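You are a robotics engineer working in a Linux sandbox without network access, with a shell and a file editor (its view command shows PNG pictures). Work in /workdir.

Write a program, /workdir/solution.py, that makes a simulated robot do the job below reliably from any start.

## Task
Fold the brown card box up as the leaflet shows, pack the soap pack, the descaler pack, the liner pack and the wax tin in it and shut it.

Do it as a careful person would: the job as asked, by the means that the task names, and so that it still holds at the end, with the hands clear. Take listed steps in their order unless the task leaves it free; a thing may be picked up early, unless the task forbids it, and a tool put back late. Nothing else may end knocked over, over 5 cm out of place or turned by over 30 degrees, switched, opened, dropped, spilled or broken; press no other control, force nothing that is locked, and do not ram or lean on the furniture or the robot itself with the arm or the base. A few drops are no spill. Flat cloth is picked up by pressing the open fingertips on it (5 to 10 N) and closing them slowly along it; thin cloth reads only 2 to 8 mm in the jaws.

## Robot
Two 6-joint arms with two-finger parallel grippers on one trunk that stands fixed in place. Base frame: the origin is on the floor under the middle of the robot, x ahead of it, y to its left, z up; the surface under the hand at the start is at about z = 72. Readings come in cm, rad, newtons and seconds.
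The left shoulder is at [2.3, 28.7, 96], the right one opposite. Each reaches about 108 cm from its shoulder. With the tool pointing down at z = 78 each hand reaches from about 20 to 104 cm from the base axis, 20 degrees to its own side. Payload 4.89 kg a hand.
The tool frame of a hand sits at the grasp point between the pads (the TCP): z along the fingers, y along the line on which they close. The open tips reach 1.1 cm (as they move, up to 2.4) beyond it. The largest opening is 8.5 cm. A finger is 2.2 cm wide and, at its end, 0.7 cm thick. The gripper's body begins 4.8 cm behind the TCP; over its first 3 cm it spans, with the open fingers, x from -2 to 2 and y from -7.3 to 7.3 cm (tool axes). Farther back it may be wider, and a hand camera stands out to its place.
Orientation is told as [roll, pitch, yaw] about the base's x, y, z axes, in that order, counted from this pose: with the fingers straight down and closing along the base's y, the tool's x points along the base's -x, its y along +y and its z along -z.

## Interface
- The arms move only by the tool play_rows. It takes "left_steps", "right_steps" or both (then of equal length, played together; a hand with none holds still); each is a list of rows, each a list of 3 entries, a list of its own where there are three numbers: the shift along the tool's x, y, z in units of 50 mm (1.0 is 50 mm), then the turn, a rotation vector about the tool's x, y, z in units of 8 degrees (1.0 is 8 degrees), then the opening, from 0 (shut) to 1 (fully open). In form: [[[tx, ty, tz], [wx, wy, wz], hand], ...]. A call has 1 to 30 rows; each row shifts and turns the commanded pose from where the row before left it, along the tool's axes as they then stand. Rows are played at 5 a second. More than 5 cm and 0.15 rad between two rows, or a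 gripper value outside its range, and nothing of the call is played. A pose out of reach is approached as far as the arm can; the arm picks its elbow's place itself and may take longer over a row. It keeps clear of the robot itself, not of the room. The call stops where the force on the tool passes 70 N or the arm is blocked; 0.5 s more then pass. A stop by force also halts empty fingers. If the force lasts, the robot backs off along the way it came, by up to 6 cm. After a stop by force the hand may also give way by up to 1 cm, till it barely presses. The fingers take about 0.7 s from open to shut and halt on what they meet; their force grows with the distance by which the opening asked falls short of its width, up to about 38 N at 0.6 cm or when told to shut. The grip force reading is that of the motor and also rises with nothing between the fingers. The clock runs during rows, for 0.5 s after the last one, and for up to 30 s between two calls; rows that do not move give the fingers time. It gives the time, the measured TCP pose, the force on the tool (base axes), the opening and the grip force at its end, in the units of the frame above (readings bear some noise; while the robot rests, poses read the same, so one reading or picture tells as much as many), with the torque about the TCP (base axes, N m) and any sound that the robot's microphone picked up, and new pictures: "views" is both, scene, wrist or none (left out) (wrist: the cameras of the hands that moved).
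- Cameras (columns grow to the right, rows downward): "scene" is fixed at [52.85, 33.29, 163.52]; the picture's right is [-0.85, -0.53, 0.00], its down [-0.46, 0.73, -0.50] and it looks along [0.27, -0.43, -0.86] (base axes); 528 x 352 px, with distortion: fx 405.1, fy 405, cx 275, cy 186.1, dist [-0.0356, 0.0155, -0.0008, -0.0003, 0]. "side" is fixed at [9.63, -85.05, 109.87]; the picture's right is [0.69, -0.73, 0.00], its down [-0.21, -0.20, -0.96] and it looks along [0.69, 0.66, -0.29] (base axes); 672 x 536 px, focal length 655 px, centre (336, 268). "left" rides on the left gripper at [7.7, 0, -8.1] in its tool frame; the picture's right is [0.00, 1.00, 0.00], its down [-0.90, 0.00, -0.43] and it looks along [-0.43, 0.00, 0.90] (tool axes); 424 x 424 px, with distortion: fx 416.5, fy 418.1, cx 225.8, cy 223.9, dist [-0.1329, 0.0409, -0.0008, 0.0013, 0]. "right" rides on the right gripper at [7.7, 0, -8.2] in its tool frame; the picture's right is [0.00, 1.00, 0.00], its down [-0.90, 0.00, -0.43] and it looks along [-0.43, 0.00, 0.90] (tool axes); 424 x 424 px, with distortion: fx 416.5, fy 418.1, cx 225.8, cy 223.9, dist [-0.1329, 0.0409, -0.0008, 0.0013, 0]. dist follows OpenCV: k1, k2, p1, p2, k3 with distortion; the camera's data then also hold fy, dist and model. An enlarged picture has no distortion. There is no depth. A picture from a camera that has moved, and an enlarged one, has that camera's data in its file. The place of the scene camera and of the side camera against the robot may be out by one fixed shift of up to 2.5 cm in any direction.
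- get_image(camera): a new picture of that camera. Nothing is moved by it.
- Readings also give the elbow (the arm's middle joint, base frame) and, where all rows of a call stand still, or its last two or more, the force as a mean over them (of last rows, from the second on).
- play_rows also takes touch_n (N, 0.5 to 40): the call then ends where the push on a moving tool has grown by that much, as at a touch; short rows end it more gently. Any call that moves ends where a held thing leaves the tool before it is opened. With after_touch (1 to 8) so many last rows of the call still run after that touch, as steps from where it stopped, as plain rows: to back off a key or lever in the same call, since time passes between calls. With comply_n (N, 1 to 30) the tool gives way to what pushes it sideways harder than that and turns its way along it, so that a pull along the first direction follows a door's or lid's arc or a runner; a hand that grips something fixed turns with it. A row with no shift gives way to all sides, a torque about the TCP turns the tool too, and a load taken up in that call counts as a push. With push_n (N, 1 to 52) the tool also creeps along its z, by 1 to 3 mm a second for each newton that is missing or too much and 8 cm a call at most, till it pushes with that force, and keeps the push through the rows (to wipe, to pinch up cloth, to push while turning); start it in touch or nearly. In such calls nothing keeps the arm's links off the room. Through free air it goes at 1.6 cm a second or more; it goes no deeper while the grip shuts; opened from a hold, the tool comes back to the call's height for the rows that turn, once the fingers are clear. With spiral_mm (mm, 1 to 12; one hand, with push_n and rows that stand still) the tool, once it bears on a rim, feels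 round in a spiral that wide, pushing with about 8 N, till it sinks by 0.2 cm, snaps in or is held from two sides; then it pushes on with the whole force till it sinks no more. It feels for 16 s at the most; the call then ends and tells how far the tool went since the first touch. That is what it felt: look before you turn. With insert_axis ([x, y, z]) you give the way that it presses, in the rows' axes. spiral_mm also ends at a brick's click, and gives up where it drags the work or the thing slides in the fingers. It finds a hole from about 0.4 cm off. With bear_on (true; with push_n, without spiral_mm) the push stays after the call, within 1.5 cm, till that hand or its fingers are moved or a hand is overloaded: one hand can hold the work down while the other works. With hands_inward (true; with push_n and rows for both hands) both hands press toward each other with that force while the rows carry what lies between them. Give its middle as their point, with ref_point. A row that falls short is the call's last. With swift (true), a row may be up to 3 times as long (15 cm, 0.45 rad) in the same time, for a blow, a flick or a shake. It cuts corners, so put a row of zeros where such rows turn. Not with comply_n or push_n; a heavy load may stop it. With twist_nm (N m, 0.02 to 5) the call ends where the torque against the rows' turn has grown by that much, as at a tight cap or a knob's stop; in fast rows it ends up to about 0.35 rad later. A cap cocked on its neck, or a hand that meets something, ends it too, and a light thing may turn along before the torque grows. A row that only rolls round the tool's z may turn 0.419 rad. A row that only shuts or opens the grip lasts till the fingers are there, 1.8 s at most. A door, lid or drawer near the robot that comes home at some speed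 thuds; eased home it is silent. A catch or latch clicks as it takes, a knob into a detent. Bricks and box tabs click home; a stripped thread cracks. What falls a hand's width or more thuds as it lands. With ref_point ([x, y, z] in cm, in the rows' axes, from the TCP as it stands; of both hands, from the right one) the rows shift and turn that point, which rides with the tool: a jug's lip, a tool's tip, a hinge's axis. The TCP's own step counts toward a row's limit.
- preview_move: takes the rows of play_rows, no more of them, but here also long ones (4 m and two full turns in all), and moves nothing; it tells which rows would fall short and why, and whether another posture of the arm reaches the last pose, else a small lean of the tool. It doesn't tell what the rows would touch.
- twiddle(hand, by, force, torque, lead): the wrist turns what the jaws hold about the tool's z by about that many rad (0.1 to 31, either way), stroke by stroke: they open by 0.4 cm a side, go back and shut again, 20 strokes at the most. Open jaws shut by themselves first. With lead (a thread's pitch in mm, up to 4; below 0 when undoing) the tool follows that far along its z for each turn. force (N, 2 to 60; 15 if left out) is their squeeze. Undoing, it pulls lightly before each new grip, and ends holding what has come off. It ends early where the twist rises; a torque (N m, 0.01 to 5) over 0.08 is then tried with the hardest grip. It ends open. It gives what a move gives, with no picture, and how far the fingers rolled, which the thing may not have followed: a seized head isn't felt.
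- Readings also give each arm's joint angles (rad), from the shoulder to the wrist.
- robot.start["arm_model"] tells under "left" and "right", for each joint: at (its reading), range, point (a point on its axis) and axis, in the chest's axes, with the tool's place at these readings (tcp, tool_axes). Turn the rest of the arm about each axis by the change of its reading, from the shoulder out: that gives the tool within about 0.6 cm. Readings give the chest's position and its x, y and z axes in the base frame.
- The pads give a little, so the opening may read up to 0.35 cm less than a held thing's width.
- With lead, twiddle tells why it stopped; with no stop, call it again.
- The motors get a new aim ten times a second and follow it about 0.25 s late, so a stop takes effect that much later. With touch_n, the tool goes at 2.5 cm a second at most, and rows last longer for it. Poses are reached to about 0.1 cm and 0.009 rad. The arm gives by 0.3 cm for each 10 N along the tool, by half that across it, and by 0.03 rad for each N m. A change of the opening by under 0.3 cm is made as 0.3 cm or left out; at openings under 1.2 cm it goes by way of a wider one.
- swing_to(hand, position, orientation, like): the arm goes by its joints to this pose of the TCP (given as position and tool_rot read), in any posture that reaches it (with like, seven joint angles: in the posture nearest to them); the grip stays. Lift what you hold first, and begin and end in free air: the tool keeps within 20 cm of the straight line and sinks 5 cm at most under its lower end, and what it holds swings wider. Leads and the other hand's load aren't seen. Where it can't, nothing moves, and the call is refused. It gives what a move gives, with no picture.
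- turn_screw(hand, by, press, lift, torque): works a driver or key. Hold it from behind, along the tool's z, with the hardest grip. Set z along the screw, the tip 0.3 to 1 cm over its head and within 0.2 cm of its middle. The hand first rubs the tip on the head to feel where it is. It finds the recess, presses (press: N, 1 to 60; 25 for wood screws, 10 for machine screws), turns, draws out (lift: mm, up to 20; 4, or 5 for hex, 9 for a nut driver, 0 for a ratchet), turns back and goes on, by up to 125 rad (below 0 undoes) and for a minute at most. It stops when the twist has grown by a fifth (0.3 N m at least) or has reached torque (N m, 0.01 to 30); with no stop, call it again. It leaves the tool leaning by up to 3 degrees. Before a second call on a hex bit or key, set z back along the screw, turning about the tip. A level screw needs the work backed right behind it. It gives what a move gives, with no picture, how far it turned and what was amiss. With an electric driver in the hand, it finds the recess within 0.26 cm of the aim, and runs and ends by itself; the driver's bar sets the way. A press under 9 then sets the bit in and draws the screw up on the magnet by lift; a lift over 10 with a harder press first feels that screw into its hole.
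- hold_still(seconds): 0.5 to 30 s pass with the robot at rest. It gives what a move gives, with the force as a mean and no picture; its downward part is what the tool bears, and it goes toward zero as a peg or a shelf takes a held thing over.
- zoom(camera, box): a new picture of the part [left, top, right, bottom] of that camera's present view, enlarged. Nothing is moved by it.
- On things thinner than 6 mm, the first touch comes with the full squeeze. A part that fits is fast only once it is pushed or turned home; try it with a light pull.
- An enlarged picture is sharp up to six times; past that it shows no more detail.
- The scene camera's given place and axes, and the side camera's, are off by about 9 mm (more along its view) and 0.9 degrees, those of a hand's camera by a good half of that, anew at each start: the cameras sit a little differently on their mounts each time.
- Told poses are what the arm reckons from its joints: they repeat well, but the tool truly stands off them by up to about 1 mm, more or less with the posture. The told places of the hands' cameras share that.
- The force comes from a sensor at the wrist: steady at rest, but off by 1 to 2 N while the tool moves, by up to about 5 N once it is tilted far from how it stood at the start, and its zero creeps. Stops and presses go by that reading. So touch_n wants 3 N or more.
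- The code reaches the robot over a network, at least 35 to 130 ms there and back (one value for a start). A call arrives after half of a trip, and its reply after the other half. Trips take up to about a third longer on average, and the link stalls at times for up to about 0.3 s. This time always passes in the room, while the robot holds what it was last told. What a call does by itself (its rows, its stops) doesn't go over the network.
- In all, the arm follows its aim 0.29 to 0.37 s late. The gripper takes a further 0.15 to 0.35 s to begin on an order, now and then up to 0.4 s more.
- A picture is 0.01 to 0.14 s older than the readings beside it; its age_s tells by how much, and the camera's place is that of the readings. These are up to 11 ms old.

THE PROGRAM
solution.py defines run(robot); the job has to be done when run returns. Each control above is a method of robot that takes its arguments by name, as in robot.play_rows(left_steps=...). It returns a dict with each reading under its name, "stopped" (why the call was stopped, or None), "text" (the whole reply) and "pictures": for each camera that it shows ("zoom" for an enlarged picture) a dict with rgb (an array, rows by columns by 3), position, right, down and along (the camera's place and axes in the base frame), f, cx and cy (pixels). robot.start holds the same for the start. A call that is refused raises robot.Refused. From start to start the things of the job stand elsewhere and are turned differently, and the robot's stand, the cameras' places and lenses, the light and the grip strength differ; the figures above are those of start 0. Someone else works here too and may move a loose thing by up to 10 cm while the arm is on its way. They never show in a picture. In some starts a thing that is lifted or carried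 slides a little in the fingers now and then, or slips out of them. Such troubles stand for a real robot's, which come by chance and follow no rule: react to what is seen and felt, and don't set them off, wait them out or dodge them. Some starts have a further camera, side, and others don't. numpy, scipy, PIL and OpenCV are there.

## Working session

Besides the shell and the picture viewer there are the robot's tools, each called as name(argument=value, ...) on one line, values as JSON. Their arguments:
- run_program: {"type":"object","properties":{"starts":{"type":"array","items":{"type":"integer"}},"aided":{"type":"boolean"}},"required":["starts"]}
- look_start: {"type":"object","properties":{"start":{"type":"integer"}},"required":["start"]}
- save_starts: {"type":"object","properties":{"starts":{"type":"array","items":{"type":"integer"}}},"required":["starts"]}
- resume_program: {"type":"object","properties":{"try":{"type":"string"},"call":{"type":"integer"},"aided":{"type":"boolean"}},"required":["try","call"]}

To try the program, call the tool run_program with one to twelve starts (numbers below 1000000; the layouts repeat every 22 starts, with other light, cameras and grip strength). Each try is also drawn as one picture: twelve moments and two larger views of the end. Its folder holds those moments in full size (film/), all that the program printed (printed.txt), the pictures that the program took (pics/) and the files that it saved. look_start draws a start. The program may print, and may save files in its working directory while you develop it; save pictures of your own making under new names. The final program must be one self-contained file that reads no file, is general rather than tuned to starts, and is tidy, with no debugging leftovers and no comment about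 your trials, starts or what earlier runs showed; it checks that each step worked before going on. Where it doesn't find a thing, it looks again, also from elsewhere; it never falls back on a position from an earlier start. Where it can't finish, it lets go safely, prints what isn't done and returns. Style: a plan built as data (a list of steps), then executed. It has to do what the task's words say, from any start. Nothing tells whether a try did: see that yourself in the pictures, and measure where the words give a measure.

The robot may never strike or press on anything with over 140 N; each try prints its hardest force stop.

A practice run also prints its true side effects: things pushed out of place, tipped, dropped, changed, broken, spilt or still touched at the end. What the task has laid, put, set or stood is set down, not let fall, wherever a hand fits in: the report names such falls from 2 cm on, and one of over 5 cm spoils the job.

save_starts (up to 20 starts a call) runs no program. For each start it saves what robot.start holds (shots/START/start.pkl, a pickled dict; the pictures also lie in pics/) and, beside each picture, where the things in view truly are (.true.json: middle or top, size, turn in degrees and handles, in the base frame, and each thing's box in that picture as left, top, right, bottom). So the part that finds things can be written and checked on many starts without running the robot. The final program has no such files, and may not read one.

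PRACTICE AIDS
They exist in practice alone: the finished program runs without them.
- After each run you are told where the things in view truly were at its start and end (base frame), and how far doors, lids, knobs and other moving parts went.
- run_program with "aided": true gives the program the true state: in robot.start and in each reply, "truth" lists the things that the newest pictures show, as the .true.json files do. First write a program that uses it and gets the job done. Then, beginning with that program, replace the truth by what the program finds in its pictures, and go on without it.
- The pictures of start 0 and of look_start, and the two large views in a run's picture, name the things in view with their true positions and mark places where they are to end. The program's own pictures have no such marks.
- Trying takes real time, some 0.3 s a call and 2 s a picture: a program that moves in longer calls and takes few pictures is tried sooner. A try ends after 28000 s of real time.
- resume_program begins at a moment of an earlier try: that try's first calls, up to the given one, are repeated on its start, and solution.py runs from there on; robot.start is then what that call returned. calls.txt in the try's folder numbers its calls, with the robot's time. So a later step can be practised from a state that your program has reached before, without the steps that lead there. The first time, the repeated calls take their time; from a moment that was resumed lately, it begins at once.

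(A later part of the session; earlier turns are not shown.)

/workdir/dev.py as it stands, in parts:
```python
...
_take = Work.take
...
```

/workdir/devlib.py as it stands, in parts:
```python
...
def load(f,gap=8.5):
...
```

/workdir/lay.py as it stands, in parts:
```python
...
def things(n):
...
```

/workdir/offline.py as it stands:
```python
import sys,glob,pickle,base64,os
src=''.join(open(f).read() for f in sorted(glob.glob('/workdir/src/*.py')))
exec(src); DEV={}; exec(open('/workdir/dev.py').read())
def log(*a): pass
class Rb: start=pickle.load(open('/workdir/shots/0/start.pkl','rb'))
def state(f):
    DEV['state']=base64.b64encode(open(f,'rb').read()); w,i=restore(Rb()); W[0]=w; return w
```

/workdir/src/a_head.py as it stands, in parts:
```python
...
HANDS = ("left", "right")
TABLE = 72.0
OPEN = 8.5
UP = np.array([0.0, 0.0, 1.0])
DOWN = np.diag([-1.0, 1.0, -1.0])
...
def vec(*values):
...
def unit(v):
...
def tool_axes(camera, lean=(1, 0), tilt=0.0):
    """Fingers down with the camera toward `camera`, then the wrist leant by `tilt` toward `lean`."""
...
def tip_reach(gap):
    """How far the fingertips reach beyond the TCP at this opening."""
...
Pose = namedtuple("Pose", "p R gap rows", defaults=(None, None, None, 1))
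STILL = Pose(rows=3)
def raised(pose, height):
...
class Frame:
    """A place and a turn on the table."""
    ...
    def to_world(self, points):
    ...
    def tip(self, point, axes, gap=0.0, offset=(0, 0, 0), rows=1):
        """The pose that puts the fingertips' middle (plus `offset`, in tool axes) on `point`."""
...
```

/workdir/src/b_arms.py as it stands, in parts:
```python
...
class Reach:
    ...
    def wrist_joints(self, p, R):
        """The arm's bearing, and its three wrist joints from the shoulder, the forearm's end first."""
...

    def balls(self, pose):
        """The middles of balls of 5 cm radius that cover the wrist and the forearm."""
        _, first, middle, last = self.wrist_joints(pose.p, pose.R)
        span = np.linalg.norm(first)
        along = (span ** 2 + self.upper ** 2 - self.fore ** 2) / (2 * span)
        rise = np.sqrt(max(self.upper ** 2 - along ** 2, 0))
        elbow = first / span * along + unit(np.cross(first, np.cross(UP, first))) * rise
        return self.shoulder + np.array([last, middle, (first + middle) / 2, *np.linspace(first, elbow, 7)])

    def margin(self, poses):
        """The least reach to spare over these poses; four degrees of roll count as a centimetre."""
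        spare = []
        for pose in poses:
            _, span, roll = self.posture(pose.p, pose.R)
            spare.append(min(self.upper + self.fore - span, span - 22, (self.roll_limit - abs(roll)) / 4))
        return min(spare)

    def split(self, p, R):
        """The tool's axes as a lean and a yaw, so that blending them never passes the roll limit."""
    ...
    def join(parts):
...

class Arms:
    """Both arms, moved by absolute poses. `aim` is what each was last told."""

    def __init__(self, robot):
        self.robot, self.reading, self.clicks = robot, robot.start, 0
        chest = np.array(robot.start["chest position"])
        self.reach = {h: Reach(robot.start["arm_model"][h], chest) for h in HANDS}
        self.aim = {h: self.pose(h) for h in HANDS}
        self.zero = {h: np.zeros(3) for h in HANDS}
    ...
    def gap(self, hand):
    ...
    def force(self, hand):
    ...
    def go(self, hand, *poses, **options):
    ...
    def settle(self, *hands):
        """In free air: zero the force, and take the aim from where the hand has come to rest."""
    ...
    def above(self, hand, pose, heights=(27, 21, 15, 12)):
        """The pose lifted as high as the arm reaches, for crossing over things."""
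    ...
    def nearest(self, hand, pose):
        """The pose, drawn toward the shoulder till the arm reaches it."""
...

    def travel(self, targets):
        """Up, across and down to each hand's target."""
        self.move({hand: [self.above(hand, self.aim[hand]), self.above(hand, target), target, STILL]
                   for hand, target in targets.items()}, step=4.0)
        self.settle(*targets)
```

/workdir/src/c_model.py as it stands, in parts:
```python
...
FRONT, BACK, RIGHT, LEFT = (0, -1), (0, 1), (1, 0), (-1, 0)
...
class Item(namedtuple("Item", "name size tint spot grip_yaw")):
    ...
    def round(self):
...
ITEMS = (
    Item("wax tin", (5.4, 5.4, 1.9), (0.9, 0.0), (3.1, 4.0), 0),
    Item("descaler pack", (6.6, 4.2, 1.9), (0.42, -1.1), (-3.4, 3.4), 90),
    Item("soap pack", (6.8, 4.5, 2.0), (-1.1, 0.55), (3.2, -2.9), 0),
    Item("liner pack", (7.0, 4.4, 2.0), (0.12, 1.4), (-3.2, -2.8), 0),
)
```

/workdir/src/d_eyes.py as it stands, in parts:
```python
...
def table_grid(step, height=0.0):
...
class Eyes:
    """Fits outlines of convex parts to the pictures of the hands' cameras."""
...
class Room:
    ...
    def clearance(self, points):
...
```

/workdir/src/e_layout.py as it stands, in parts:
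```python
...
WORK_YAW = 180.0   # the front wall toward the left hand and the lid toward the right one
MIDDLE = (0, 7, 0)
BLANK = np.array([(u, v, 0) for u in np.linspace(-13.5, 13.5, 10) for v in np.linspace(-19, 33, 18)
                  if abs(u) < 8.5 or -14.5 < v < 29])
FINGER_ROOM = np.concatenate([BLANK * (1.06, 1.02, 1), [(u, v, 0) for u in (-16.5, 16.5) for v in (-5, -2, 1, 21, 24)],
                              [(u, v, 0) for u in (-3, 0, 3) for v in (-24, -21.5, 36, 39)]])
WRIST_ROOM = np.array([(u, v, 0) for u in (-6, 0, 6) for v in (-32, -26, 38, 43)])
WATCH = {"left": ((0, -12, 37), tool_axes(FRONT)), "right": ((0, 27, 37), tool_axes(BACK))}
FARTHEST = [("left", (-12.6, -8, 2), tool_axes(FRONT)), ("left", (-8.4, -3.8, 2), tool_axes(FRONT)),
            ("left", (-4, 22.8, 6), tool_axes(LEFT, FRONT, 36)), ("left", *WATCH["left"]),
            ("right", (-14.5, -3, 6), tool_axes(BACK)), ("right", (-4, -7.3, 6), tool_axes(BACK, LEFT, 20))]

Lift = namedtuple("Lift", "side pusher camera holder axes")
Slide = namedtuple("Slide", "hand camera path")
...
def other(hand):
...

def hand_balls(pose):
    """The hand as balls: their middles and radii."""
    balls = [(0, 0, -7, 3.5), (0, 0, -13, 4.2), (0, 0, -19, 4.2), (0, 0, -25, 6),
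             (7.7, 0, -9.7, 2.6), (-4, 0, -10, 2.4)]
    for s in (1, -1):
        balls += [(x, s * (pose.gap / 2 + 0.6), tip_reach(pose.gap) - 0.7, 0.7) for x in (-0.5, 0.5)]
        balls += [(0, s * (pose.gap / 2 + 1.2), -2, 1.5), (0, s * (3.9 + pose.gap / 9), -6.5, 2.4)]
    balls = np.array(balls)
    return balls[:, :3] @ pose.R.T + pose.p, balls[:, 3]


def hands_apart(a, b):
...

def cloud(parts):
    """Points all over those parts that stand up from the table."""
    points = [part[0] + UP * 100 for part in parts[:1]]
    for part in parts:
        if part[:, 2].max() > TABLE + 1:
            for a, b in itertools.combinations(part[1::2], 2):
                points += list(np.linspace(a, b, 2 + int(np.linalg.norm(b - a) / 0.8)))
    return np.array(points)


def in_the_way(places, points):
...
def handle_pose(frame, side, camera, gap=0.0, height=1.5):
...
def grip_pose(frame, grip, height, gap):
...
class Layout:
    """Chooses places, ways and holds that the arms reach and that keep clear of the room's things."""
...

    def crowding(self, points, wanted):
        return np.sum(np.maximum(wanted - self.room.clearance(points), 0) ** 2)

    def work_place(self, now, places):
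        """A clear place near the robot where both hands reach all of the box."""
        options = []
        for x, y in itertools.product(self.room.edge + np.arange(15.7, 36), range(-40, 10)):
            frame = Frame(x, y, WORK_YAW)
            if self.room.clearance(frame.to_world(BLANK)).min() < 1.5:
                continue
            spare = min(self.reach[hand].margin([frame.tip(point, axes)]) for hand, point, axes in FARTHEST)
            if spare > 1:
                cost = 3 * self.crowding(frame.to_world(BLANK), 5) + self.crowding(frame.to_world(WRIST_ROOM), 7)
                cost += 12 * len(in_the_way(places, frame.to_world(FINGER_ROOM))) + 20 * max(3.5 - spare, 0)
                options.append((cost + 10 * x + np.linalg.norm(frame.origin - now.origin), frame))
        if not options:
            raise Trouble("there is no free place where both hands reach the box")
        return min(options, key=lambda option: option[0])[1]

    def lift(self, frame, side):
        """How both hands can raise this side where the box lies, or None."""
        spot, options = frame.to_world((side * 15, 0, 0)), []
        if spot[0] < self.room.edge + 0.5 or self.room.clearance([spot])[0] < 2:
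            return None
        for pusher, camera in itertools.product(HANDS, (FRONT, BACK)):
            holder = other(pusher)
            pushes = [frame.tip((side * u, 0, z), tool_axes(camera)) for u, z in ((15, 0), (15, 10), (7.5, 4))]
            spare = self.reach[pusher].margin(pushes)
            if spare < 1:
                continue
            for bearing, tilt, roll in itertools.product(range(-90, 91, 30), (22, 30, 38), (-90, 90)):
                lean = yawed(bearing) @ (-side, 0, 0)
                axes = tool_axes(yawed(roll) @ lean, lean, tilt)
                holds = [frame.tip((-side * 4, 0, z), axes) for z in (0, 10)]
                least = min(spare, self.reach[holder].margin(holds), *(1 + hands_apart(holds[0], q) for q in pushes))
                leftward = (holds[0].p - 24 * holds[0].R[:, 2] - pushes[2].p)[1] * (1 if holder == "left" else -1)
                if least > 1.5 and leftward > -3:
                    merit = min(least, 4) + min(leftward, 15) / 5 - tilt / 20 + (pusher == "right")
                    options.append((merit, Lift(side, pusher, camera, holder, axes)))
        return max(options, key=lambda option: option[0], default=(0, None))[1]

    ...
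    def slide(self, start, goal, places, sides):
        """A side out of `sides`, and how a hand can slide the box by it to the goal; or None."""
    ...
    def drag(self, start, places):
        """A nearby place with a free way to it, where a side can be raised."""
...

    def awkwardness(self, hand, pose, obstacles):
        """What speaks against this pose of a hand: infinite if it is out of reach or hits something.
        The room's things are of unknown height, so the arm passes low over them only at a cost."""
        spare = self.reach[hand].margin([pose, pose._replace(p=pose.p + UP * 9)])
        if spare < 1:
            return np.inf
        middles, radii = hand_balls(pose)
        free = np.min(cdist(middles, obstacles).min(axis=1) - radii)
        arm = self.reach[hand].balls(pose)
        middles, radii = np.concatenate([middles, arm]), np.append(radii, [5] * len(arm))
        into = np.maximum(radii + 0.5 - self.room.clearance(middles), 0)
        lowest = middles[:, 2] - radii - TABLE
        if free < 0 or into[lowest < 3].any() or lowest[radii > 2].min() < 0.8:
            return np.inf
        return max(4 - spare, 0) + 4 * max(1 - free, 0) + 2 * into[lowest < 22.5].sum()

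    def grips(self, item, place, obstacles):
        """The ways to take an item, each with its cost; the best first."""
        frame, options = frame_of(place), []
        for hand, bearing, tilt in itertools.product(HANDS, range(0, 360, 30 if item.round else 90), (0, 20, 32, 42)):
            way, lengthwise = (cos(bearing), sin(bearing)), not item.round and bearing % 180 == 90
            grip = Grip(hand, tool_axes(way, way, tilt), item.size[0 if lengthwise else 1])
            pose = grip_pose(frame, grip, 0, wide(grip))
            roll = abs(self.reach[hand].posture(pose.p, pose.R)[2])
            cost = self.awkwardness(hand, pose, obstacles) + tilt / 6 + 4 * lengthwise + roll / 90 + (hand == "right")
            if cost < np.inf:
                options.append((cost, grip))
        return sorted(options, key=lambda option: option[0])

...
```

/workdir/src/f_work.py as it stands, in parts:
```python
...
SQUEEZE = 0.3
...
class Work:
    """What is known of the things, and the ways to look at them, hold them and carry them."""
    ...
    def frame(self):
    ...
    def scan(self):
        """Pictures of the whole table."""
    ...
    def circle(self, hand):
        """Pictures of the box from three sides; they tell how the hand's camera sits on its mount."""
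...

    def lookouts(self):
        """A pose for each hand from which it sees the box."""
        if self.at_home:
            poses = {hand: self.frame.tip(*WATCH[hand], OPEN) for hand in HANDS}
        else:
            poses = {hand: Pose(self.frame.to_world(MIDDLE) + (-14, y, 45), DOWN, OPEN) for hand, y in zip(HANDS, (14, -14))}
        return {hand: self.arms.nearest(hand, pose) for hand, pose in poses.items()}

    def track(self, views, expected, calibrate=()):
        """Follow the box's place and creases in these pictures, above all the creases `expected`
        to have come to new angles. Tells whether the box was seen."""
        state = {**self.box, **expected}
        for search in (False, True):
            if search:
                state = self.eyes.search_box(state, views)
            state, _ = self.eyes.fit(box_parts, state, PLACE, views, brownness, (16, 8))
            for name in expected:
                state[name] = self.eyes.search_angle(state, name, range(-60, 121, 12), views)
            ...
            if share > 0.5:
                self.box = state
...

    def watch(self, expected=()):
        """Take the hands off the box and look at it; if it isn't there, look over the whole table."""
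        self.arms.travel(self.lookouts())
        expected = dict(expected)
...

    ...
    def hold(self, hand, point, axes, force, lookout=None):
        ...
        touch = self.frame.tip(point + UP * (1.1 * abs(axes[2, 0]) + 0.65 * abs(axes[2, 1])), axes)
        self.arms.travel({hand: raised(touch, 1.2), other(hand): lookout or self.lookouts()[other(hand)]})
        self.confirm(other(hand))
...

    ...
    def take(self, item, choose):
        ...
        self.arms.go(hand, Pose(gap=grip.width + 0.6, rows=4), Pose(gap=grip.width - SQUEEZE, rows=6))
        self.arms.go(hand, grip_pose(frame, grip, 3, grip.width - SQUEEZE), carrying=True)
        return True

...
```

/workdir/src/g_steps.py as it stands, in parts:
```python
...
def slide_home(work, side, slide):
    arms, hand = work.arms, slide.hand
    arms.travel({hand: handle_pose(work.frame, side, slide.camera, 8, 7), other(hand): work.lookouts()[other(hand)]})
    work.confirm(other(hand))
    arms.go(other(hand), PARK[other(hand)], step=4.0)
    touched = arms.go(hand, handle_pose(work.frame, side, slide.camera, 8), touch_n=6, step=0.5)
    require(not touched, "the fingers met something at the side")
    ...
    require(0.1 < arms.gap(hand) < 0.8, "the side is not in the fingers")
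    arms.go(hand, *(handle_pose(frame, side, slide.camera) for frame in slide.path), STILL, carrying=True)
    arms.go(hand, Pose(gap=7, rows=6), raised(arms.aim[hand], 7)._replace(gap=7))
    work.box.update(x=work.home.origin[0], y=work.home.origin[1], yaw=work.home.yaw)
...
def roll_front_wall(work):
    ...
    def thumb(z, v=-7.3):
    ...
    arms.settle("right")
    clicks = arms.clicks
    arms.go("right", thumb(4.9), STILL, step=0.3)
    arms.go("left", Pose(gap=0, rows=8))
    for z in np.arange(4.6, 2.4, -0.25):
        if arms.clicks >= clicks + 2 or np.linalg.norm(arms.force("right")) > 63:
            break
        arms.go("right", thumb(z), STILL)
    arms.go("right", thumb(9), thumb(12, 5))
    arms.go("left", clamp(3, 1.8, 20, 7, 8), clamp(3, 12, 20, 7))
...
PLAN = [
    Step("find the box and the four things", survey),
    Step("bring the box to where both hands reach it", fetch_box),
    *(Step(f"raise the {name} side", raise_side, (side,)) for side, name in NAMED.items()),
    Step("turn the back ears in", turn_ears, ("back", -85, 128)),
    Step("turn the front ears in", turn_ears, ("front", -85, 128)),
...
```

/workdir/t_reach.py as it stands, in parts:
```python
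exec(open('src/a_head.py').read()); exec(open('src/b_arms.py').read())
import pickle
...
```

```bash
cd /workdir; python3 - <<'EOF'
s=open('src/b_arms.py').read()
i=s.index('    def balls(');j=s.index('    def margin(')
s=s[:i]+'''    def balls(self, pose):
        """The middles and radii of balls that cover the hand, the wrist and the forearm."""
        hand = [(0, 0, -7, 3.5), (0, 0, -13, 4.2), (0, 0, -19, 4.2), (7.7, 0, -9.7, 2.6), (-4, 0, -10, 2.4)]
        for s in (1, -1):
            hand += [(x, s * (pose.gap / 2 + 0.6), tip_reach(pose.gap) - 0.7, 0.7) for x in (-0.5, 0.5)]
            hand += [(0, s * (pose.gap / 2 + 1.2), -2, 1.5), (0, s * (3.9 + pose.gap / 9), -6.5, 2.4)]
        hand = np.array(hand)
        _, first, middle, last = self.wrist_joints(pose.p, pose.R)
        span = np.linalg.norm(first)
        along = (span ** 2 + self.upper ** 2 - self.fore ** 2) / (2 * span)
        rise = np.sqrt(max(self.upper ** 2 - along ** 2, 0))
        elbow = first / span * along + unit(np.cross(first, np.cross(UP, first))) * rise
        arm = self.shoulder + np.array([last, middle, (first + middle) / 2, *np.linspace(first, elbow, 7)])
        return np.concatenate([hand[:, :3] @ pose.R.T + pose.p, arm]), np.append(hand[:, 3], [5.5] * len(arm))

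'''+s[j:]
s=s.replace('''class Arms:''','''def room_between(a, b):
    """The least distance between two sets of balls."""
    return np.min(cdist(a[0], b[0]) - a[1][:, None] - b[1])


class Arms:''')
i=s.index('    def travel(')
s=s[:i]+'''    def apart(self, ways):
        """The least room between the two arms while they play these poses."""
        rows = self.rows({hand: ways.get(hand, []) for hand in HANDS}, 4.8)
        return min(room_between(*(self.reach[hand].balls(pose) for hand, pose in zip(HANDS, pair)))
                   for pair in zip(*rows.values()))

    def travel(self, targets):
        """Up, across and down to each hand's target: together, or one after the other where that is roomier."""
        ways = {hand: [self.above(hand, self.aim[hand]), self.above(hand, target), target, STILL]
                for hand, target in targets.items()}
        orders = [ways] + [{**ways, late: [Pose()] * 2 + ways[late]} for late in ways if len(ways) > 1]
        self.move(max(orders, key=lambda order: min(self.apart(order), 3)), step=4.8)
        self.settle(*targets)


'''
open('src/b_arms.py','w').write(s)
s=open('src/e_layout.py').read()
i=s.index('def hand_balls(');j=s.index('def cloud(')
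s=s[:i]+s[j:]
s=s.replace('''                least = min(spare, self.reach[holder].margin(holds), *(1 + hands_apart(holds[0], q) for q in pushes))
''','''                apart = min(room_between(self.reach[holder].balls(holds[0]), balls) for balls in pushing)
                least = min(spare, self.reach[holder].margin(holds), 1 + apart)
''')
s=s.replace('''            if spare < 1:
                continue
            for bearing, tilt, roll''','''            if spare < 1:
                continue
            pushing = [self.reach[pusher].balls(pose) for pose in pushes]
            for bearing, tilt, roll''')
s=s.replace('''        middles, radii = hand_balls(pose)
''','''        middles, radii = self.reach[hand].balls(pose)
''').replace('''        arm = self.reach[hand].balls(pose)
        middles, radii = np.concatenate([middles, arm]), np.append(radii, [5] * len(arm))
''','').replace('pose._replace(p=pose.p + UP * 9)','raised(pose, 9)')
open('src/e_layout.py','w').write(s)
s=open('src/f_work.py').read()
i=s.index('    def lookouts(');j=s.index('    def track(')
s=s[:i]+'''    def lookout(self, hand, clear_of=None):
        """A pose from which the hand sees the box, out of the way of the other hand at `clear_of`."""
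        outward = vec(0, 1 if hand == "left" else -1, 0)
        pose = Pose(self.frame.to_world(MIDDLE) + (-14, 0, 45) + 14 * outward, DOWN, OPEN)
        if self.at_home:
            pose = self.frame.tip(*WATCH[hand], OPEN)
        for length in range(0, 30, 4):
            tried = self.arms.nearest(hand, pose._replace(p=pose.p + length * outward))
            if not clear_of or min(room_between(self.arms.reach[hand].balls(tried), self.arms.reach[other(hand)].balls(q))
                                   for q in (clear_of, self.arms.above(other(hand), clear_of))) > 4:
                break
        return tried

'''+s[j:]
s=s.replace('self.arms.travel(self.lookouts())','self.arms.travel({hand: self.lookout(hand) for hand in HANDS})')
s=s.replace('lookout or self.lookouts()[other(hand)]','lookout or self.lookout(other(hand), touch)')
s=s.replace('''        self.arms.go(hand, grip_pose(frame, grip, 3, grip.width - SQUEEZE), carrying=True)
''','''        require(self.arms.gap(hand) > grip.width - SQUEEZE + 0.1, f"the fingers have missed the {item.name}")
        self.arms.go(hand, grip_pose(frame, grip, 3, grip.width - SQUEEZE), carrying=True)
''')
open('src/f_work.py','w').write(s)
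s=open('src/g_steps.py').read()
s=s.replace('''    arms.travel({hand: handle_pose(work.frame, side, slide.camera, 8, 7), other(hand): work.lookouts()[other(hand)]})
''','''    ready = handle_pose(work.frame, side, slide.camera, 8, 7)
    arms.travel({hand: ready, other(hand): work.lookout(other(hand), ready)})
''')
s=s.replace('''    arms.go(hand, *(handle_pose(frame, side, slide.camera) for frame in slide.path), STILL, carrying=True)
''','''    last = Frame(*work.home.to_world((side * 1.9, 0, 0))[:2], work.home.yaw)   # springing back, the side shoves the box
    arms.go(hand, *(handle_pose(frame, side, slide.camera, 0, 1.8) for frame in slide.path[:-1] + [last]), STILL, carrying=True)
''')
s=s.replace('handle_pose(work.frame, side, slide.camera, 8), touch_n','handle_pose(work.frame, side, slide.camera, 8, 1.8), touch_n')
i=s.index('    clicks = arms.clicks');j=s.index('    arms.go("right", thumb(9), thumb(12, 5))')
s=s[:i]+'''    clicks = arms.clicks
    arms.move({"right": [thumb(4.9), STILL], "left": [Pose(gap=1.02)]}, step=0.3)
    for z in np.arange(4.5, 1.5, -0.35):
        if arms.clicks >= clicks + 2 or np.linalg.norm(arms.force("right")) > 60:
            break
        arms.go("right", thumb(z), STILL)
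'''+s[j:]
open('src/g_steps.py','w').write(s)
EOF
cat > dry.py <<'EOF'
"""kinematic dry run of the plan on the 22 layouts"""
import sys,time
exec(open('/workdir/offline.py').read())
import lay
TY={3:27,4:37,9:42,12:42,13:42,14:32,20:37}
XE={3:35,4:40,9:45,12:40,13:50,14:25,20:45}
class FakeRoom(Room):
    def __init__(s,xe,ty):
        g=table_grid(1.0);s.corner=g[0,0,:2];s.edge=xe;x,y=g[...,0],g[...,1]
        ob=(x<20)|(x>xe+80)|((y>ty-11)&(x>xe+4)&(x<xe+25))|((y>ty-7)&(x>xe+4)&(x<xe+40))|((x>xe+60)&(y>ty-47)&(y<ty-3))|((y<ty-102)&(x>xe+25))|(y<-78)
        s.distance=ndimage.distance_transform_edt(~ob)
S={}
def move(self,ways,step=3.,carrying=False,**o):
    rows=self.rows({h:ways.get(h,[]) for h in HANDS},step);n=len(rows['left'])-1
    S['t']+=n*.22+.8
    m=min(self.reach[h].margin(rows[h]) for h in ways)
    B=[[self.reach[h].balls(q) for h,q in zip(HANDS,pair)] for pair in zip(*rows.values())]
    ap=min(room_between(*b) for b in B)
    w=W[0];low=9
    if w.layout:
        for b in B:
            for mid,r in b:
                z=mid[:,2]-r-TABLE; k=(z<22)&(mid[:,0]>w.layout.room.edge+3)
                rod=np.hypot(*(mid[:,:2]-S['rod']).T)-r-1.5
                if k.any(): low=min(low,np.min(np.where(z<6,w.layout.room.clearance(mid)-r,rod)[k]))
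    import inspect
    where='/'.join(f'{f.function}' for f in inspect.stack()[1:5] if f.function not in('go','carry_out','<module>','travel'))
    for k,v in (('m',m),('ap',ap),('room',low)):
        if v<S['lim'][k]: S['bad'].append(f'{k}={v:.1f} {where}')
    self.aim.update({h:rows[h][-1] for h in HANDS});return False
Arms.move=move;Arms.settle=lambda *a:None
Arms.force=lambda s,h:np.zeros(3)
Arms.gap=lambda s,h:.3
_req=require
def require(c,t):
    if 'no hand' in t or 'free' in t: _req(c,t)
Work.look=lambda s,*h:[]
def trk(s,v,e,calibrate=()): s.box.update(e);return True
Work.track=trk;Work.confirm=lambda *a:None
Work.fit_item=lambda s,i,st,h,**k:(st,1)
Eyes.find_item=lambda s,i,v:W[0].places[i]
def hold(self,hand,point,axes,force,lookout=None):
    touch=self.frame.tip(point+UP*(1.1*abs(axes[2,0])+.65*abs(axes[2,1])),axes)
    self.arms.travel({hand:raised(touch,1.2),other(hand):lookout or self.lookout(other(hand),touch)});self.arms.go(hand,touch,STILL,step=.15)
Work.hold=hold
_dn=drag_nearer
def drag_nearer(w):
    g=w.layout.drag(w.frame,w.loose);_dn(w);w.box.update(x=g.origin[0],y=g.origin[1]);S['bad'].append('drag')
def take(self,it,ch):
    r=_take(self,it,ch);g=r and self.load[1]
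    S['log'].append(f'{it.name[:2]}{g.hand[0]}{np.degrees(np.arccos(-g.axes[2,2])):.0f}' if r else it.name[:2]+'X');return r
Work.take=take;Work.locate=_locate
if __name__=='__main__':
  for n in map(int,sys.argv[1:]) if sys.argv[1:] else range(22):
    TT=lay.things(n);b=TT['brown card box'];tr=TT.get('yellow tray');t0=time.time()
    xe,ty=(tr['centre'][0]-14.6,tr['centre'][1]) if tr else (XE[n],TY[n])
    Rb.start=pickle.load(open(f'/workdir/shots/{n}/start.pkl','rb'))
    w=W[0]=Work(Rb());S.update(t=0,bad=[],log=[],lim=dict(m=.5,ap=1.5,room=.5),rod=vec(xe+33,ty-2.3))
    w.box.update(x=b['centre'][0],y=b['centre'][1],yaw=b['yaw'])
    w.places={it:dict(x=TT[it.name]['centre'][0],y=TT[it.name]['centre'][1],yaw=TT[it.name]['yaw']) for it in ITEMS}
    w.scan();w.circle('right');w.layout=Layout(w.arms.reach,FakeRoom(xe,ty));w.home=w.layout.work_place(w.frame,w.places)
    try:
        for st in PLAN[1:]: st.action(w,*st.arguments)
    except Trouble as e: S['bad'].append(f'TROUBLE {st.title}: {e}')
    skip=('roll_front_wall',) if n else ()
    print(n,f'xe={xe:.0f}',w.home.origin[:2],f't={S["t"]:.0f}',' '.join(S['log']),f'cpu={time.time()-t0:.0f}',[x for x in dict.fromkeys(S['bad']) if not(x.startswith('ap') and x.split()[1] in skip)],flush=True)
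EOF
timeout 550 python3 dry.py 0 5 2 1
```

```text
0 xe=40 [ 55.7 -18. ] t=837 wal0 del0 sor20 sol0 lir0 cpu=5 ['ap=0.4 raise_side']
5 xe=40 [55.7 -6. ] t=802 wal0 del0 sol0 lil0 cpu=4 ['ap=0.4 raise_side']
2 xe=50 [ 65.7 -12. ] t=899 wal20 war0 del0 sol20 sol0 lir20 lir0 cpu=6 ['ap=0.4 raise_side', 'room=-0.7 take/take/set_aside', 'room=-0.7 put/set_aside/pack']
1 xe=50 [65.7 -8. ] t=895 wal0 del0 wal0 del0 sol0 lil20 lil0 cpu=6 ['drag', 'ap=0.4 raise_side']
```

```bash
cd /workdir; sed -i "s/skip=('roll_front_wall',) if n else ()/skip=('raise_side',) if n else ()/" dry.py; timeout 550 python3 dry.py
```

```text
0 xe=40 [ 55.7 -18. ] t=837 wal0 del0 sor20 sol0 lir0 cpu=5 ['ap=0.4 raise_side']
1 xe=50 [65.7 -8. ] t=895 wal0 del0 wal0 del0 sol0 lil20 lil0 cpu=6 ['drag']
2 xe=50 [ 65.7 -12. ] t=899 wal20 war0 del0 sol20 sol0 lir20 lir0 cpu=6 ['room=-0.7 take/take/set_aside', 'room=-0.7 put/set_aside/pack']
3 xe=35 [ 50.7 -24. ] t=865 sor0 war20 war0 der0 sor0 lil0 cpu=5 ['m=-0.7 turn_ears', 'm=-0.8 turn_ears', 'm=-3.4 raise_edge/fold_wing', 'm=-3.3 raise_edge/fold_wing', 'm=-1.5 raise_edge/fold_wing', 'm=-0.9 raise_edge/fold_wing', 'm=-0.2 raise_edge/fold_wing', 'm=0.4 raise_edge/fold_wing', 'm=-3.2 raise_edge/fold_wing', 'm=-3.2 fold_wing', 'ap=1.4 fold_wing', 'ap=0.9 fold_wing']
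4 xe=40 [ 55.7 -18. ] t=860 sol0 wal0 der32 del0 sol0 lir0 cpu=5 []
5 xe=40 [55.7 -6. ] t=802 wal0 del0 sol0 lil0 cpu=4 []
6 xe=35 [50.7 -8. ] t=817 wal0 del0 sol0 lil0 cpu=4 ['m=-1.7 raise_edge/fold_wing', 'm=-1.6 raise_edge/fold_wing', 'm=0.1 raise_edge/fold_wing', 'm=-1.5 raise_edge/fold_wing', 'm=-1.5 fold_wing']
7 xe=55 [70.7 -7. ] t=883 der20 war32 war0 del0 sol0 lil32 lil0 cpu=5 []
8 xe=50 [65.7 -8. ] t=841 wal32 war0 del0 sol0 lil0 cpu=5 []
9 xe=45 [ 60.7 -13. ] t=633 lil0 wal0 deX deX cpu=4 ['TROUBLE pack the descaler pack: no hand reaches the descaler pack']
10 xe=40 [ 55.7 -14. ] t=833 sol0 wal0 der0 sor0 lil0 cpu=5 []
11 xe=45 [ 60.7 -13. ] t=835 wal20 wal0 der0 sol0 lil0 cpu=5 []
12 xe=40 [ 55.7 -15. ] t=808 war0 del0 sol0 lir0 cpu=4 ['room=-5.4 take/take/pack']
13 xe=50 [ 65.7 -12. ] t=857 lil0 wal32 war0 del0 sol0 lil0 cpu=5 []
14 xe=25 [ 40.7 -23. ] t=839 lil0 wal0 del0 sor0 lil0 cpu=5 ['ap=0.5 circle/slide_home/fetch_box', 'ap=0.5 hold/raise_side', 'm=-5.4 raise_edge/raise_side', 'm=-5.5 raise_edge/raise_side', 'm=-4.2 raise_edge/raise_side', 'm=-3.7 raise_edge/raise_side', 'm=-3.2 raise_edge/raise_side', 'm=-2.8 raise_edge/raise_side', 'm=-5.3 raise_edge/raise_side', 'm=-5.3 raise_side', 'm=-0.7 raise_side', 'm=-10.4 turn_ears', 'm=-10.7 turn_ears', 'm=-4.1 turn_ears', 'm=0.5 hold/crease_inner_wall', 'm=0.3 hold/crease_inner_wall', 'm=0.3 raise_edge/crease_inner_wall', 'm=0.4 raise_edge/crease_inner_wall', 'm=0.3 watch/crease_inner_wall', 'm=0.5 hold/roll_front_wall', 'm=0.3 hold/roll_front_wall', 'm=0.3 roll_front_wall', 'm=-4.8 turn_ears', 'm=-14.6 raise_edge/fold_wing', 'm=-14.8 raise_edge/fold_wing', 'm=-12.8 raise_edge/fold_wing', 'm=-12.1 raise_edge/fold_wing', 'm=-11.4 raise_edge/fold_wing', 'm=-10.7 raise_edge/fold_wing', 'm=-14.4 raise_edge/fold_wing',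 'm=-14.4 fold_wing', 'm=-6.1 fold_wing', 'm=-3.4 watch/fold_wing', 'ap=1.5 raise_edge/fold_wing', 'ap=1.1 raise_edge/fold_wing', 'ap=0.9 fold_wing', 'ap=0.3 fold_wing', 'm=-0.8 lift_lid']
15 xe=30 [ 45.7 -22. ] t=837 sol0 wal0 del0 sol0 lil0 cpu=5 ['m=-0.8 raise_edge/raise_side', 'm=-0.8 raise_side', 'm=-5.0 turn_ears', 'm=-5.2 turn_ears', 'm=-9.1 raise_edge/fold_wing', 'm=-9.2 raise_edge/fold_wing', 'm=-7.3 raise_edge/fold_wing', 'm=-6.6 raise_edge/fold_wing', 'm=-5.9 raise_edge/fold_wing', 'm=-5.2 raise_edge/fold_wing', 'm=-8.9 raise_edge/fold_wing', 'm=-8.9 fold_wing', 'm=-0.8 fold_wing', 'm=-1.1 fold_wing', 'm=0.5 watch/fold_wing', 'ap=1.4 fold_wing', 'ap=0.9 fold_wing']
16 xe=45 [ 60.7 -13. ] t=853 sol0 war20 war0 der0 sol0 lil0 cpu=5 []
17 xe=50 [ 65.7 -14. ] t=885 war0 der0 war0 der0 sor20 sor0 lir0 cpu=7 []
18 xe=45 [ 60.7 -13. ] t=884 sol0 lil20 wal0 del20 del0 sol0 lir0 cpu=6 []
19 xe=40 [ 55.7 -21. ] t=867 del0 lil0 war0 del0 sor0 lil0 cpu=6 []
20 xe=45 [ 60.7 -16. ] t=859 lil0 wal0 del32 der0 sol0 lir0 cpu=5 ['room=-4.1 take/take/pack']
21 xe=40 [ 55.7 -21. ] t=815 war0 der0 sol0 lir0 cpu=4 []
```

```bash
cd /workdir; python3 - <<'EOF'
s=open('src/e_layout.py').read()
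s=s.replace('FARTHEST','EXTREMES')
s=s.replace('''("right", (-4, -7.3, 6), tool_axes(BACK, LEFT, 20))]''','''("right", (-4, -7.3, 6), tool_axes(BACK, LEFT, 20)),
            ("right", (14.5, 22.8, 0), tool_axes(BACK))]''')
s=s.replace('self.room.edge + np.arange(15.7, 36)','self.room.edge + np.arange(15.7, 46)')
open('src/e_layout.py','w').write(s)
EOF
python3 dry.py 3 6 14 15; python3 - <<'EOF'
import lay
for n in (9,12,20,2):
    T=lay.things(n);print(n,{k:(t['centre'][:2],t['yaw']) for k,t in T.items() if k.endswith(('pack','tin','rod','tray','box'))})
EOF
python3 -c "
import pickle;m=pickle.load(open('/workdir/shots/0/start.pkl','rb'))['arm_model']['right'];print(m['range'])"
```

```text
3 xe=35 [ 57.7 -20. ] t=864 sor0 war20 war0 der0 sor0 lil0 cpu=6 []
6 xe=35 [54.7 -3. ] t=836 lil0 wal0 del0 sol0 lil0 cpu=5 []
14 xe=25 [ 58.7 -18. ] t=887 wal0 del0 lil0 war0 der0 sor0 lil0 cpu=6 ['room=-0.9 roll_front_wall', 'room=-1.6 roll_front_wall']
15 xe=30 [55.7 -6. ] t=857 wal0 sol0 wal0 del0 sol0 lil0 cpu=5 []
9 {'brown card box': ([76.7, -22.0], -103.0), 'soap pack': ([69.2, 23.8], -100.0), 'descaler pack': ([67.0, 37.6], 55.0), 'liner pack': ([64.6, 7.0], 104.0), 'wax tin': ([85.1, 9.5], 53.0), 'lift rod': ([68.5, 49.7], -90.0)}
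12 {'brown card box': ([81.8, -18.3], 143.0), 'soap pack': ([67.6, 9.3], -8.0), 'descaler pack': ([81.1, 24.7], 95.0), 'liner pack': ([69.8, 17.8], -69.0), 'wax tin': ([58.6, 14.5], 26.0), 'lift rod': ([73.5, 49.7], -90.0)}
20 {'brown card box': ([77.1, -26.8], -133.0), 'soap pack': ([84.8, 3.9], 134.0), 'descaler pack': ([100.7, 4.4], 61.0), 'liner pack': ([71.0, -2.1], -8.0), 'wax tin': ([84.5, 17.6], -133.0), 'lift rod': ([83.4, 34.7], -90.0)}
2 {'brown card box': ([74.9, -24.9], 8.0), 'soap pack': ([97.0, 12.1], 79.0), 'descaler pack': ([80.9, 14.4], 138.0), 'liner pack': ([97.4, -10.2], -82.0), 'wax tin': ([91.6, 2.2], -103.0), 'lift rod': ([83.4, 34.7], -90.0), 'yellow tray': ([64.6, 37.0], -90.0)}
[[-2.96706, 2.96706], [-1.65806, 1.95477], [0.0, 0.0], [0.03491, 2.86234], [-1.15192, 4.76475], [-2.96706, 2.96706], [-3.05433, 3.05433]]
```

```bash
cd /workdir; python3 - <<'EOF'
s=open('dry.py').read()
s=s.replace("if tr else (XE[n],TY[n])","if tr else (TT['lift rod']['centre'][0]-33.4,TT['lift rod']['centre'][1]+2.3) if 'lift rod' in TT else (XE[n],TY[n])")
open('dry.py','w').write(s)
EOF
python3 dry.py 3 4 9 12 13 14 20; ./b.py tries=1
```

```text
3 xe=40 [ 57.7 -14. ] t=881 sol0 lil0 war20 war0 der0 sol0 lil0 cpu=6 []
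4 xe=40 [ 57.7 -15. ] t=862 sol0 wal0 der32 del0 sol0 lir0 cpu=6 ['room=-0.4 take/take/pack']
9 xe=35 [50.8  4. ] t=843 lil0 wal0 del0 sol0 lil0 cpu=5 ['m=-4.9 shut_lid']
12 xe=40 [55.8 -3. ] t=853 wal0 sol0 wal0 del0 sol0 lil0 cpu=5 []
13 xe=50 [ 65.7 -12. ] t=857 lil0 wal32 war0 del0 sol0 lil0 cpu=5 []
14 xe=25 [ 58.7 -18. ] t=887 wal0 del0 lil0 war0 der0 sor0 lil0 cpu=6 ['room=-0.9 roll_front_wall', 'room=-1.6 roll_front_wall']
20 xe=50 [ 65.7 -12. ] t=857 lil0 wal0 del32 der0 sol0 lir0 cpu=6 ['room=0.0 take/take/pack']
```

```bash
cd /workdir; python3 - <<'EOF'
s=open('src/e_layout.py').read()
i=s.index('WRIST_ROOM = ');j=s.index('WATCH = ')
s=s[:i]+s[j:]
i=s.index('EXTREMES = ');j=s.index('Lift = namedtuple')
s=s[:i]+'''EXTREMES = {   # the fingertips' places and the axes that ask the most of each arm's reach, or of room for its wrist
    "left": [((-12.6, -8, 2), tool_axes(FRONT)), ((-4, 22.8, 6), tool_axes(LEFT, FRONT, 34)), WATCH["left"],
             ((8.2, -7.6, 5), tool_axes(FRONT, (1, -0.6), 30)), ((0, -13, 3), tool_axes(RIGHT, FRONT, 35)),
             ((0, -6, 6), tool_axes(RIGHT, FRONT, 54))],
    "right": [((-14.5, -3, 6), tool_axes(BACK)), ((-4, -7.3, 6), tool_axes(BACK, LEFT, 20)),
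              ((14.5, 22.8, 0), tool_axes(BACK)), ((0, 35, 1.4), tool_axes(FRONT, BACK, 48))]}

'''+s[j:]
i=s.index('    def crowding(');j=s.index('    def lift(')
s=s[:i]+'''    def intrusion(self, hand, pose, wanted):
        """How far the arm comes nearer than `wanted` to the room's things. Their heights are
        unknown: it counts where the arm passes low over them, and is infinite at the table."""
        middles, radii = self.reach[hand].balls(pose)
        into = np.maximum(radii + wanted - self.room.clearance(middles), 0)
        lowest = middles[:, 2] - radii - TABLE
        return np.inf if (into[lowest < 3] > wanted / 2).any() else into[lowest < 22.5].sum()

    def work_place(self, now, places):
        """A clear place near the robot where both hands reach all of the box."""
        options = []
        for x, y in itertools.product(self.room.edge + np.arange(15.7, 46, 1.5), range(-40, 10, 2)):
            frame = Frame(x, y, WORK_YAW)
            free = self.room.clearance(frame.to_world(BLANK))
            if free.min() < 1.5:
                continue
            poses = {hand: [frame.tip(*extreme) for extreme in EXTREMES[hand]] for hand in HANDS}
            spare = min(self.reach[hand].margin(poses[hand]) for hand in HANDS)
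            if spare > 1:
                cost = 3 * np.sum(np.maximum(5 - free, 0) ** 2) + 20 * max(3.5 - spare, 0) + 10 * x
                cost += 10 * sum(self.intrusion(hand, pose, 3) for hand in HANDS for pose in poses[hand])
                cost += 12 * len(in_the_way(places, frame.to_world(FINGER_ROOM)))
                options.append((cost + np.linalg.norm(frame.origin - now.origin), frame))
        require(options, "there is no free place where both hands reach the box")
        return min(options, key=lambda option: option[0])[1]

'''+s[j:]
i=s.index('    def awkwardness(');j=s.index('    def grips(')
s=s[:i]+'''    def awkwardness(self, hand, pose, obstacles):
        """What speaks against this pose of a hand: infinite if it is out of reach or hits something."""
        spare = self.reach[hand].margin([pose, raised(pose, 9)])
        if spare < 1:
            return np.inf
        middles, radii = self.reach[hand].balls(pose)
        free = np.min(cdist(middles, obstacles).min(axis=1) - radii)
        if free < 0 or (middles[:, 2] - radii)[radii > 2].min() < TABLE + 0.8:
            return np.inf
        return max(4 - spare, 0) + 4 * max(1 - free, 0) + 3 * self.intrusion(hand, pose, 1)

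'''+s[j:]
open('src/e_layout.py','w').write(s)
EOF
timeout 570 python3 dry.py; ./b.py tries=1
```

```text
0 xe=40 [ 58.7 -18. ] t=837 wal0 del0 sor20 sol0 lir0 cpu=5 ['ap=0.4 raise_side']
1 xe=50 [ 65.7 -14. ] t=893 wal0 del0 wal0 del0 sol0 lil20 lil0 cpu=7 ['drag']
2 xe=50 [ 65.7 -12. ] t=899 wal20 war0 del0 sol20 sol0 lir20 lir0 cpu=7 ['room=-0.7 take/take/set_aside', 'room=-0.7 put/set_aside/pack']
3 xe=40 [ 58.7 -18. ] t=885 sol0 lil0 war20 war0 der0 sor0 lil0 cpu=6 []
4 xe=40 [ 58.7 -18. ] t=860 sol0 wal0 der32 del0 sol0 lir0 cpu=6 []
5 xe=40 [55.7 -6. ] t=802 wal0 del0 sol0 lil0 cpu=5 []
6 xe=35 [ 55.2 -10. ] t=835 lil0 wal0 del0 sol0 lil0 cpu=5 []
7 xe=55 [70.7 -8. ] t=883 der20 war32 war0 del0 sol0 lil32 lil0 cpu=6 []
8 xe=50 [ 65.7 -14. ] t=837 wal32 war0 del0 sol0 lil0 cpu=5 []
9 xe=35 [ 55.3 -10. ] t=840 lil0 wal0 del0 sol0 lil0 cpu=5 ['room=-0.6 shut_lid']
10 xe=40 [ 57.2 -16. ] t=829 sol0 wal0 der0 sol0 lil0 cpu=5 []
11 xe=45 [ 60.7 -16. ] t=837 wal20 wal0 der0 sol0 lil0 cpu=5 []
12 xe=40 [ 57.3 -10. ] t=850 wal0 sol0 wal0 del0 sol0 lil0 cpu=6 []
13 xe=50 [ 65.7 -14. ] t=857 lil0 wal32 war0 del0 sol0 lir0 cpu=5 []
14 xe=25 [ 58.7 -14. ] t=912 wal0 del0 sor0 lil0 wal0 del0 sor0 lil0 cpu=7 ['room=-1.8 roll_front_wall', 'room=-2.2 roll_front_wall', 'room=-2.0 roll_front_wall']
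15 xe=30 [54.7 -8. ] t=859 wal0 sol0 wal0 del0 sol0 lil0 cpu=6 ['ap=0.1 locate/set_aside/clear_way']
16 xe=45 [ 60.7 -16. ] t=850 sol0 war20 war0 der0 sol0 lil0 cpu=6 []
17 xe=50 [ 65.7 -14. ] t=885 war0 der0 war0 der0 sor20 sor0 lir0 cpu=7 []
18 xe=45 [ 60.7 -16. ] t=878 sol0 lil20 wal0 del20 del0 sol0 lil0 cpu=6 []
19 xe=40 [ 57.2 -18. ] t=865 del0 lir0 war0 del0 sor0 lir0 cpu=6 []
20 xe=50 [ 65.7 -12. ] t=858 lil0 wal0 del32 der0 sol0 lir0 cpu=6 ['room=0.0 take/take/pack']
21 xe=40 [ 57.2 -18. ] t=860 der0 sol0 war0 der0 sol0 lir0 cpu=6 []
```

```bash
cd /workdir; python3 - <<'EOF'
exec(open('dry.py').read().split("if __name__")[0])
w=Work(Rb());L=Layout(w.arms.reach,FakeRoom(25,32))
for y in (-14,-18,-22,-26):
    f=Frame(58.7,y,180)
    for h in HANDS:
        for e in EXTREMES[h]:
            q=f.tip(*e);print(y,h,e[0],round(L.reach[h].margin([q]),1),round(L.intrusion(h,q,3),1),end=' | ')
    print()
f=Frame(58.7,-14,180)
for e in EXTREMES['left'][-2:]: print(L.reach['left'].balls(f.tip(*e))[0][-10:]-[0,0,72])
print(L.reach['left'].balls(f.tip((0,-8.5,2),tool_axes(RIGHT,FRONT,10)))[0][-10:]-[0,0,72])
print(L.reach['right'].balls(f.tip(*EXTREMES['right'][-1]))[0][-10:]-[0,0,72])
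EOF
```

```text
-14 left (-12.6, -8, 2) 11.6 0.0 | -14 left (-4, 22.8, 6) 6.5 0.0 | -14 left (0, -12, 37) 12.0 0.0 | -14 left (8.2, -7.6, 5) 20.7 2.9 | -14 left (0, -13, 3) 26.2 18.4 | -14 left (0, -6, 6) 27.3 25.5 | -14 right (-14.5, -3, 6) 18.3 0.0 | -14 right (-4, -7.3, 6) 16.9 0.0 | -14 right (14.5, 22.8, 0) 4.3 0.0 | -14 right (0, 35, 1.4) 27.5 16.5 | 
-18 left (-12.6, -8, 2) 9.2 0.0 | -18 left (-4, 22.8, 6) 3.4 0.0 | -18 left (0, -12, 37) 9.8 0.0 | -18 left (8.2, -7.6, 5) 24.0 0.0 | -18 left (0, -13, 3) 28.3 13.5 | -18 left (0, -6, 6) 29.7 20.1 | -18 right (-14.5, -3, 6) 19.9 0.0 | -18 right (-4, -7.3, 6) 18.7 0.0 | -18 right (14.5, 22.8, 0) 3.9 0.0 | -18 right (0, 35, 1.4) 29.6 31.5 | 
-22 left (-12.6, -8, 2) 6.6 0.0 | -22 left (-4, 22.8, 6) 0.2 0.0 | -22 left (0, -12, 37) 7.5 0.0 | -22 left (8.2, -7.6, 5) 27.4 0.0 | -22 left (0, -13, 3) 29.1 13.0 | -22 left (0, -6, 6) 27.4 9.5 | -22 right (-14.5, -3, 6) 21.3 0.0 | -22 right (-4, -7.3, 6) 20.3 0.0 | -22 right (14.5, 22.8, 0) 4.0 0.0 | -22 right (0, 35, 1.4) 27.8 46.6 | 
-26 left (-12.6, -8, 2) 3.9 0.0 | -26 left (-4, 22.8, 6) -3.1 0.0 | -26 left (0, -12, 37) 5.0 0.0 | -26 left (8.2, -7.6, 5) 28.9 0.0 | -26 left (0, -13, 3) 26.6 5.9 | -26 left (0, -6, 6) 24.7 9.6 | -26 right (-14.5, -3, 6) 22.4 0.0 | -26 right (-4, -7.3, 6) 21.7 0.0 | -26 right (14.5, 22.8, 0) 4.5 0.0 | -26 right (0, 35, 1.4) 25.3 61.3 | 
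[[58.7  14.26 24.79]
 [49.17 16.77 23.03]
 [50.88 23.25 23.03]
 [52.59 29.72 23.03]
 [49.27 30.6  28.59]
 [45.94 31.47 34.15]
 [42.62 32.35 39.7 ]
 [39.3  33.23 45.26]
 [35.97 34.1  50.82]
 [32.65 34.98 56.37]]
[[58.7  13.52 21.64]
 [49.65 16.02 18.19]
 [51.43 22.48 18.19]
 [53.22 28.94 18.19]
 [50.34 29.74 24.  ]
 [47.45 30.53 29.81]
 [44.57 31.33 35.61]
 [41.69 32.13 41.42]
 [38.81 32.92 47.23]
 [35.92 33.72 53.04]]
[[58.7  -0.88 28.2 ]
 [49.87  3.76 27.38]
 [52.99  9.69 27.38]
 [56.11 15.62 27.38]
 [52.03 17.77 32.  ]
 [47.95 19.92 36.63]
 [43.87 22.07 41.26]
 [39.78 24.21 45.88]
 [35.7  26.36 50.51]
 [31.62 28.51 55.13]]
[[ 58.7  -68.77  19.2 ]
 [ 52.47 -63.53  25.01]
 [ 48.16 -68.67  25.01]
 [ 43.85 -73.8   25.01]
 [ 40.96 -71.37  30.34]
 [ 38.07 -68.94  35.68]
 [ 35.18 -66.52  41.01]
 [ 32.29 -64.09  46.34]
 [ 29.4  -61.66  51.68]
 [ 26.51 -59.23  57.01]]
```

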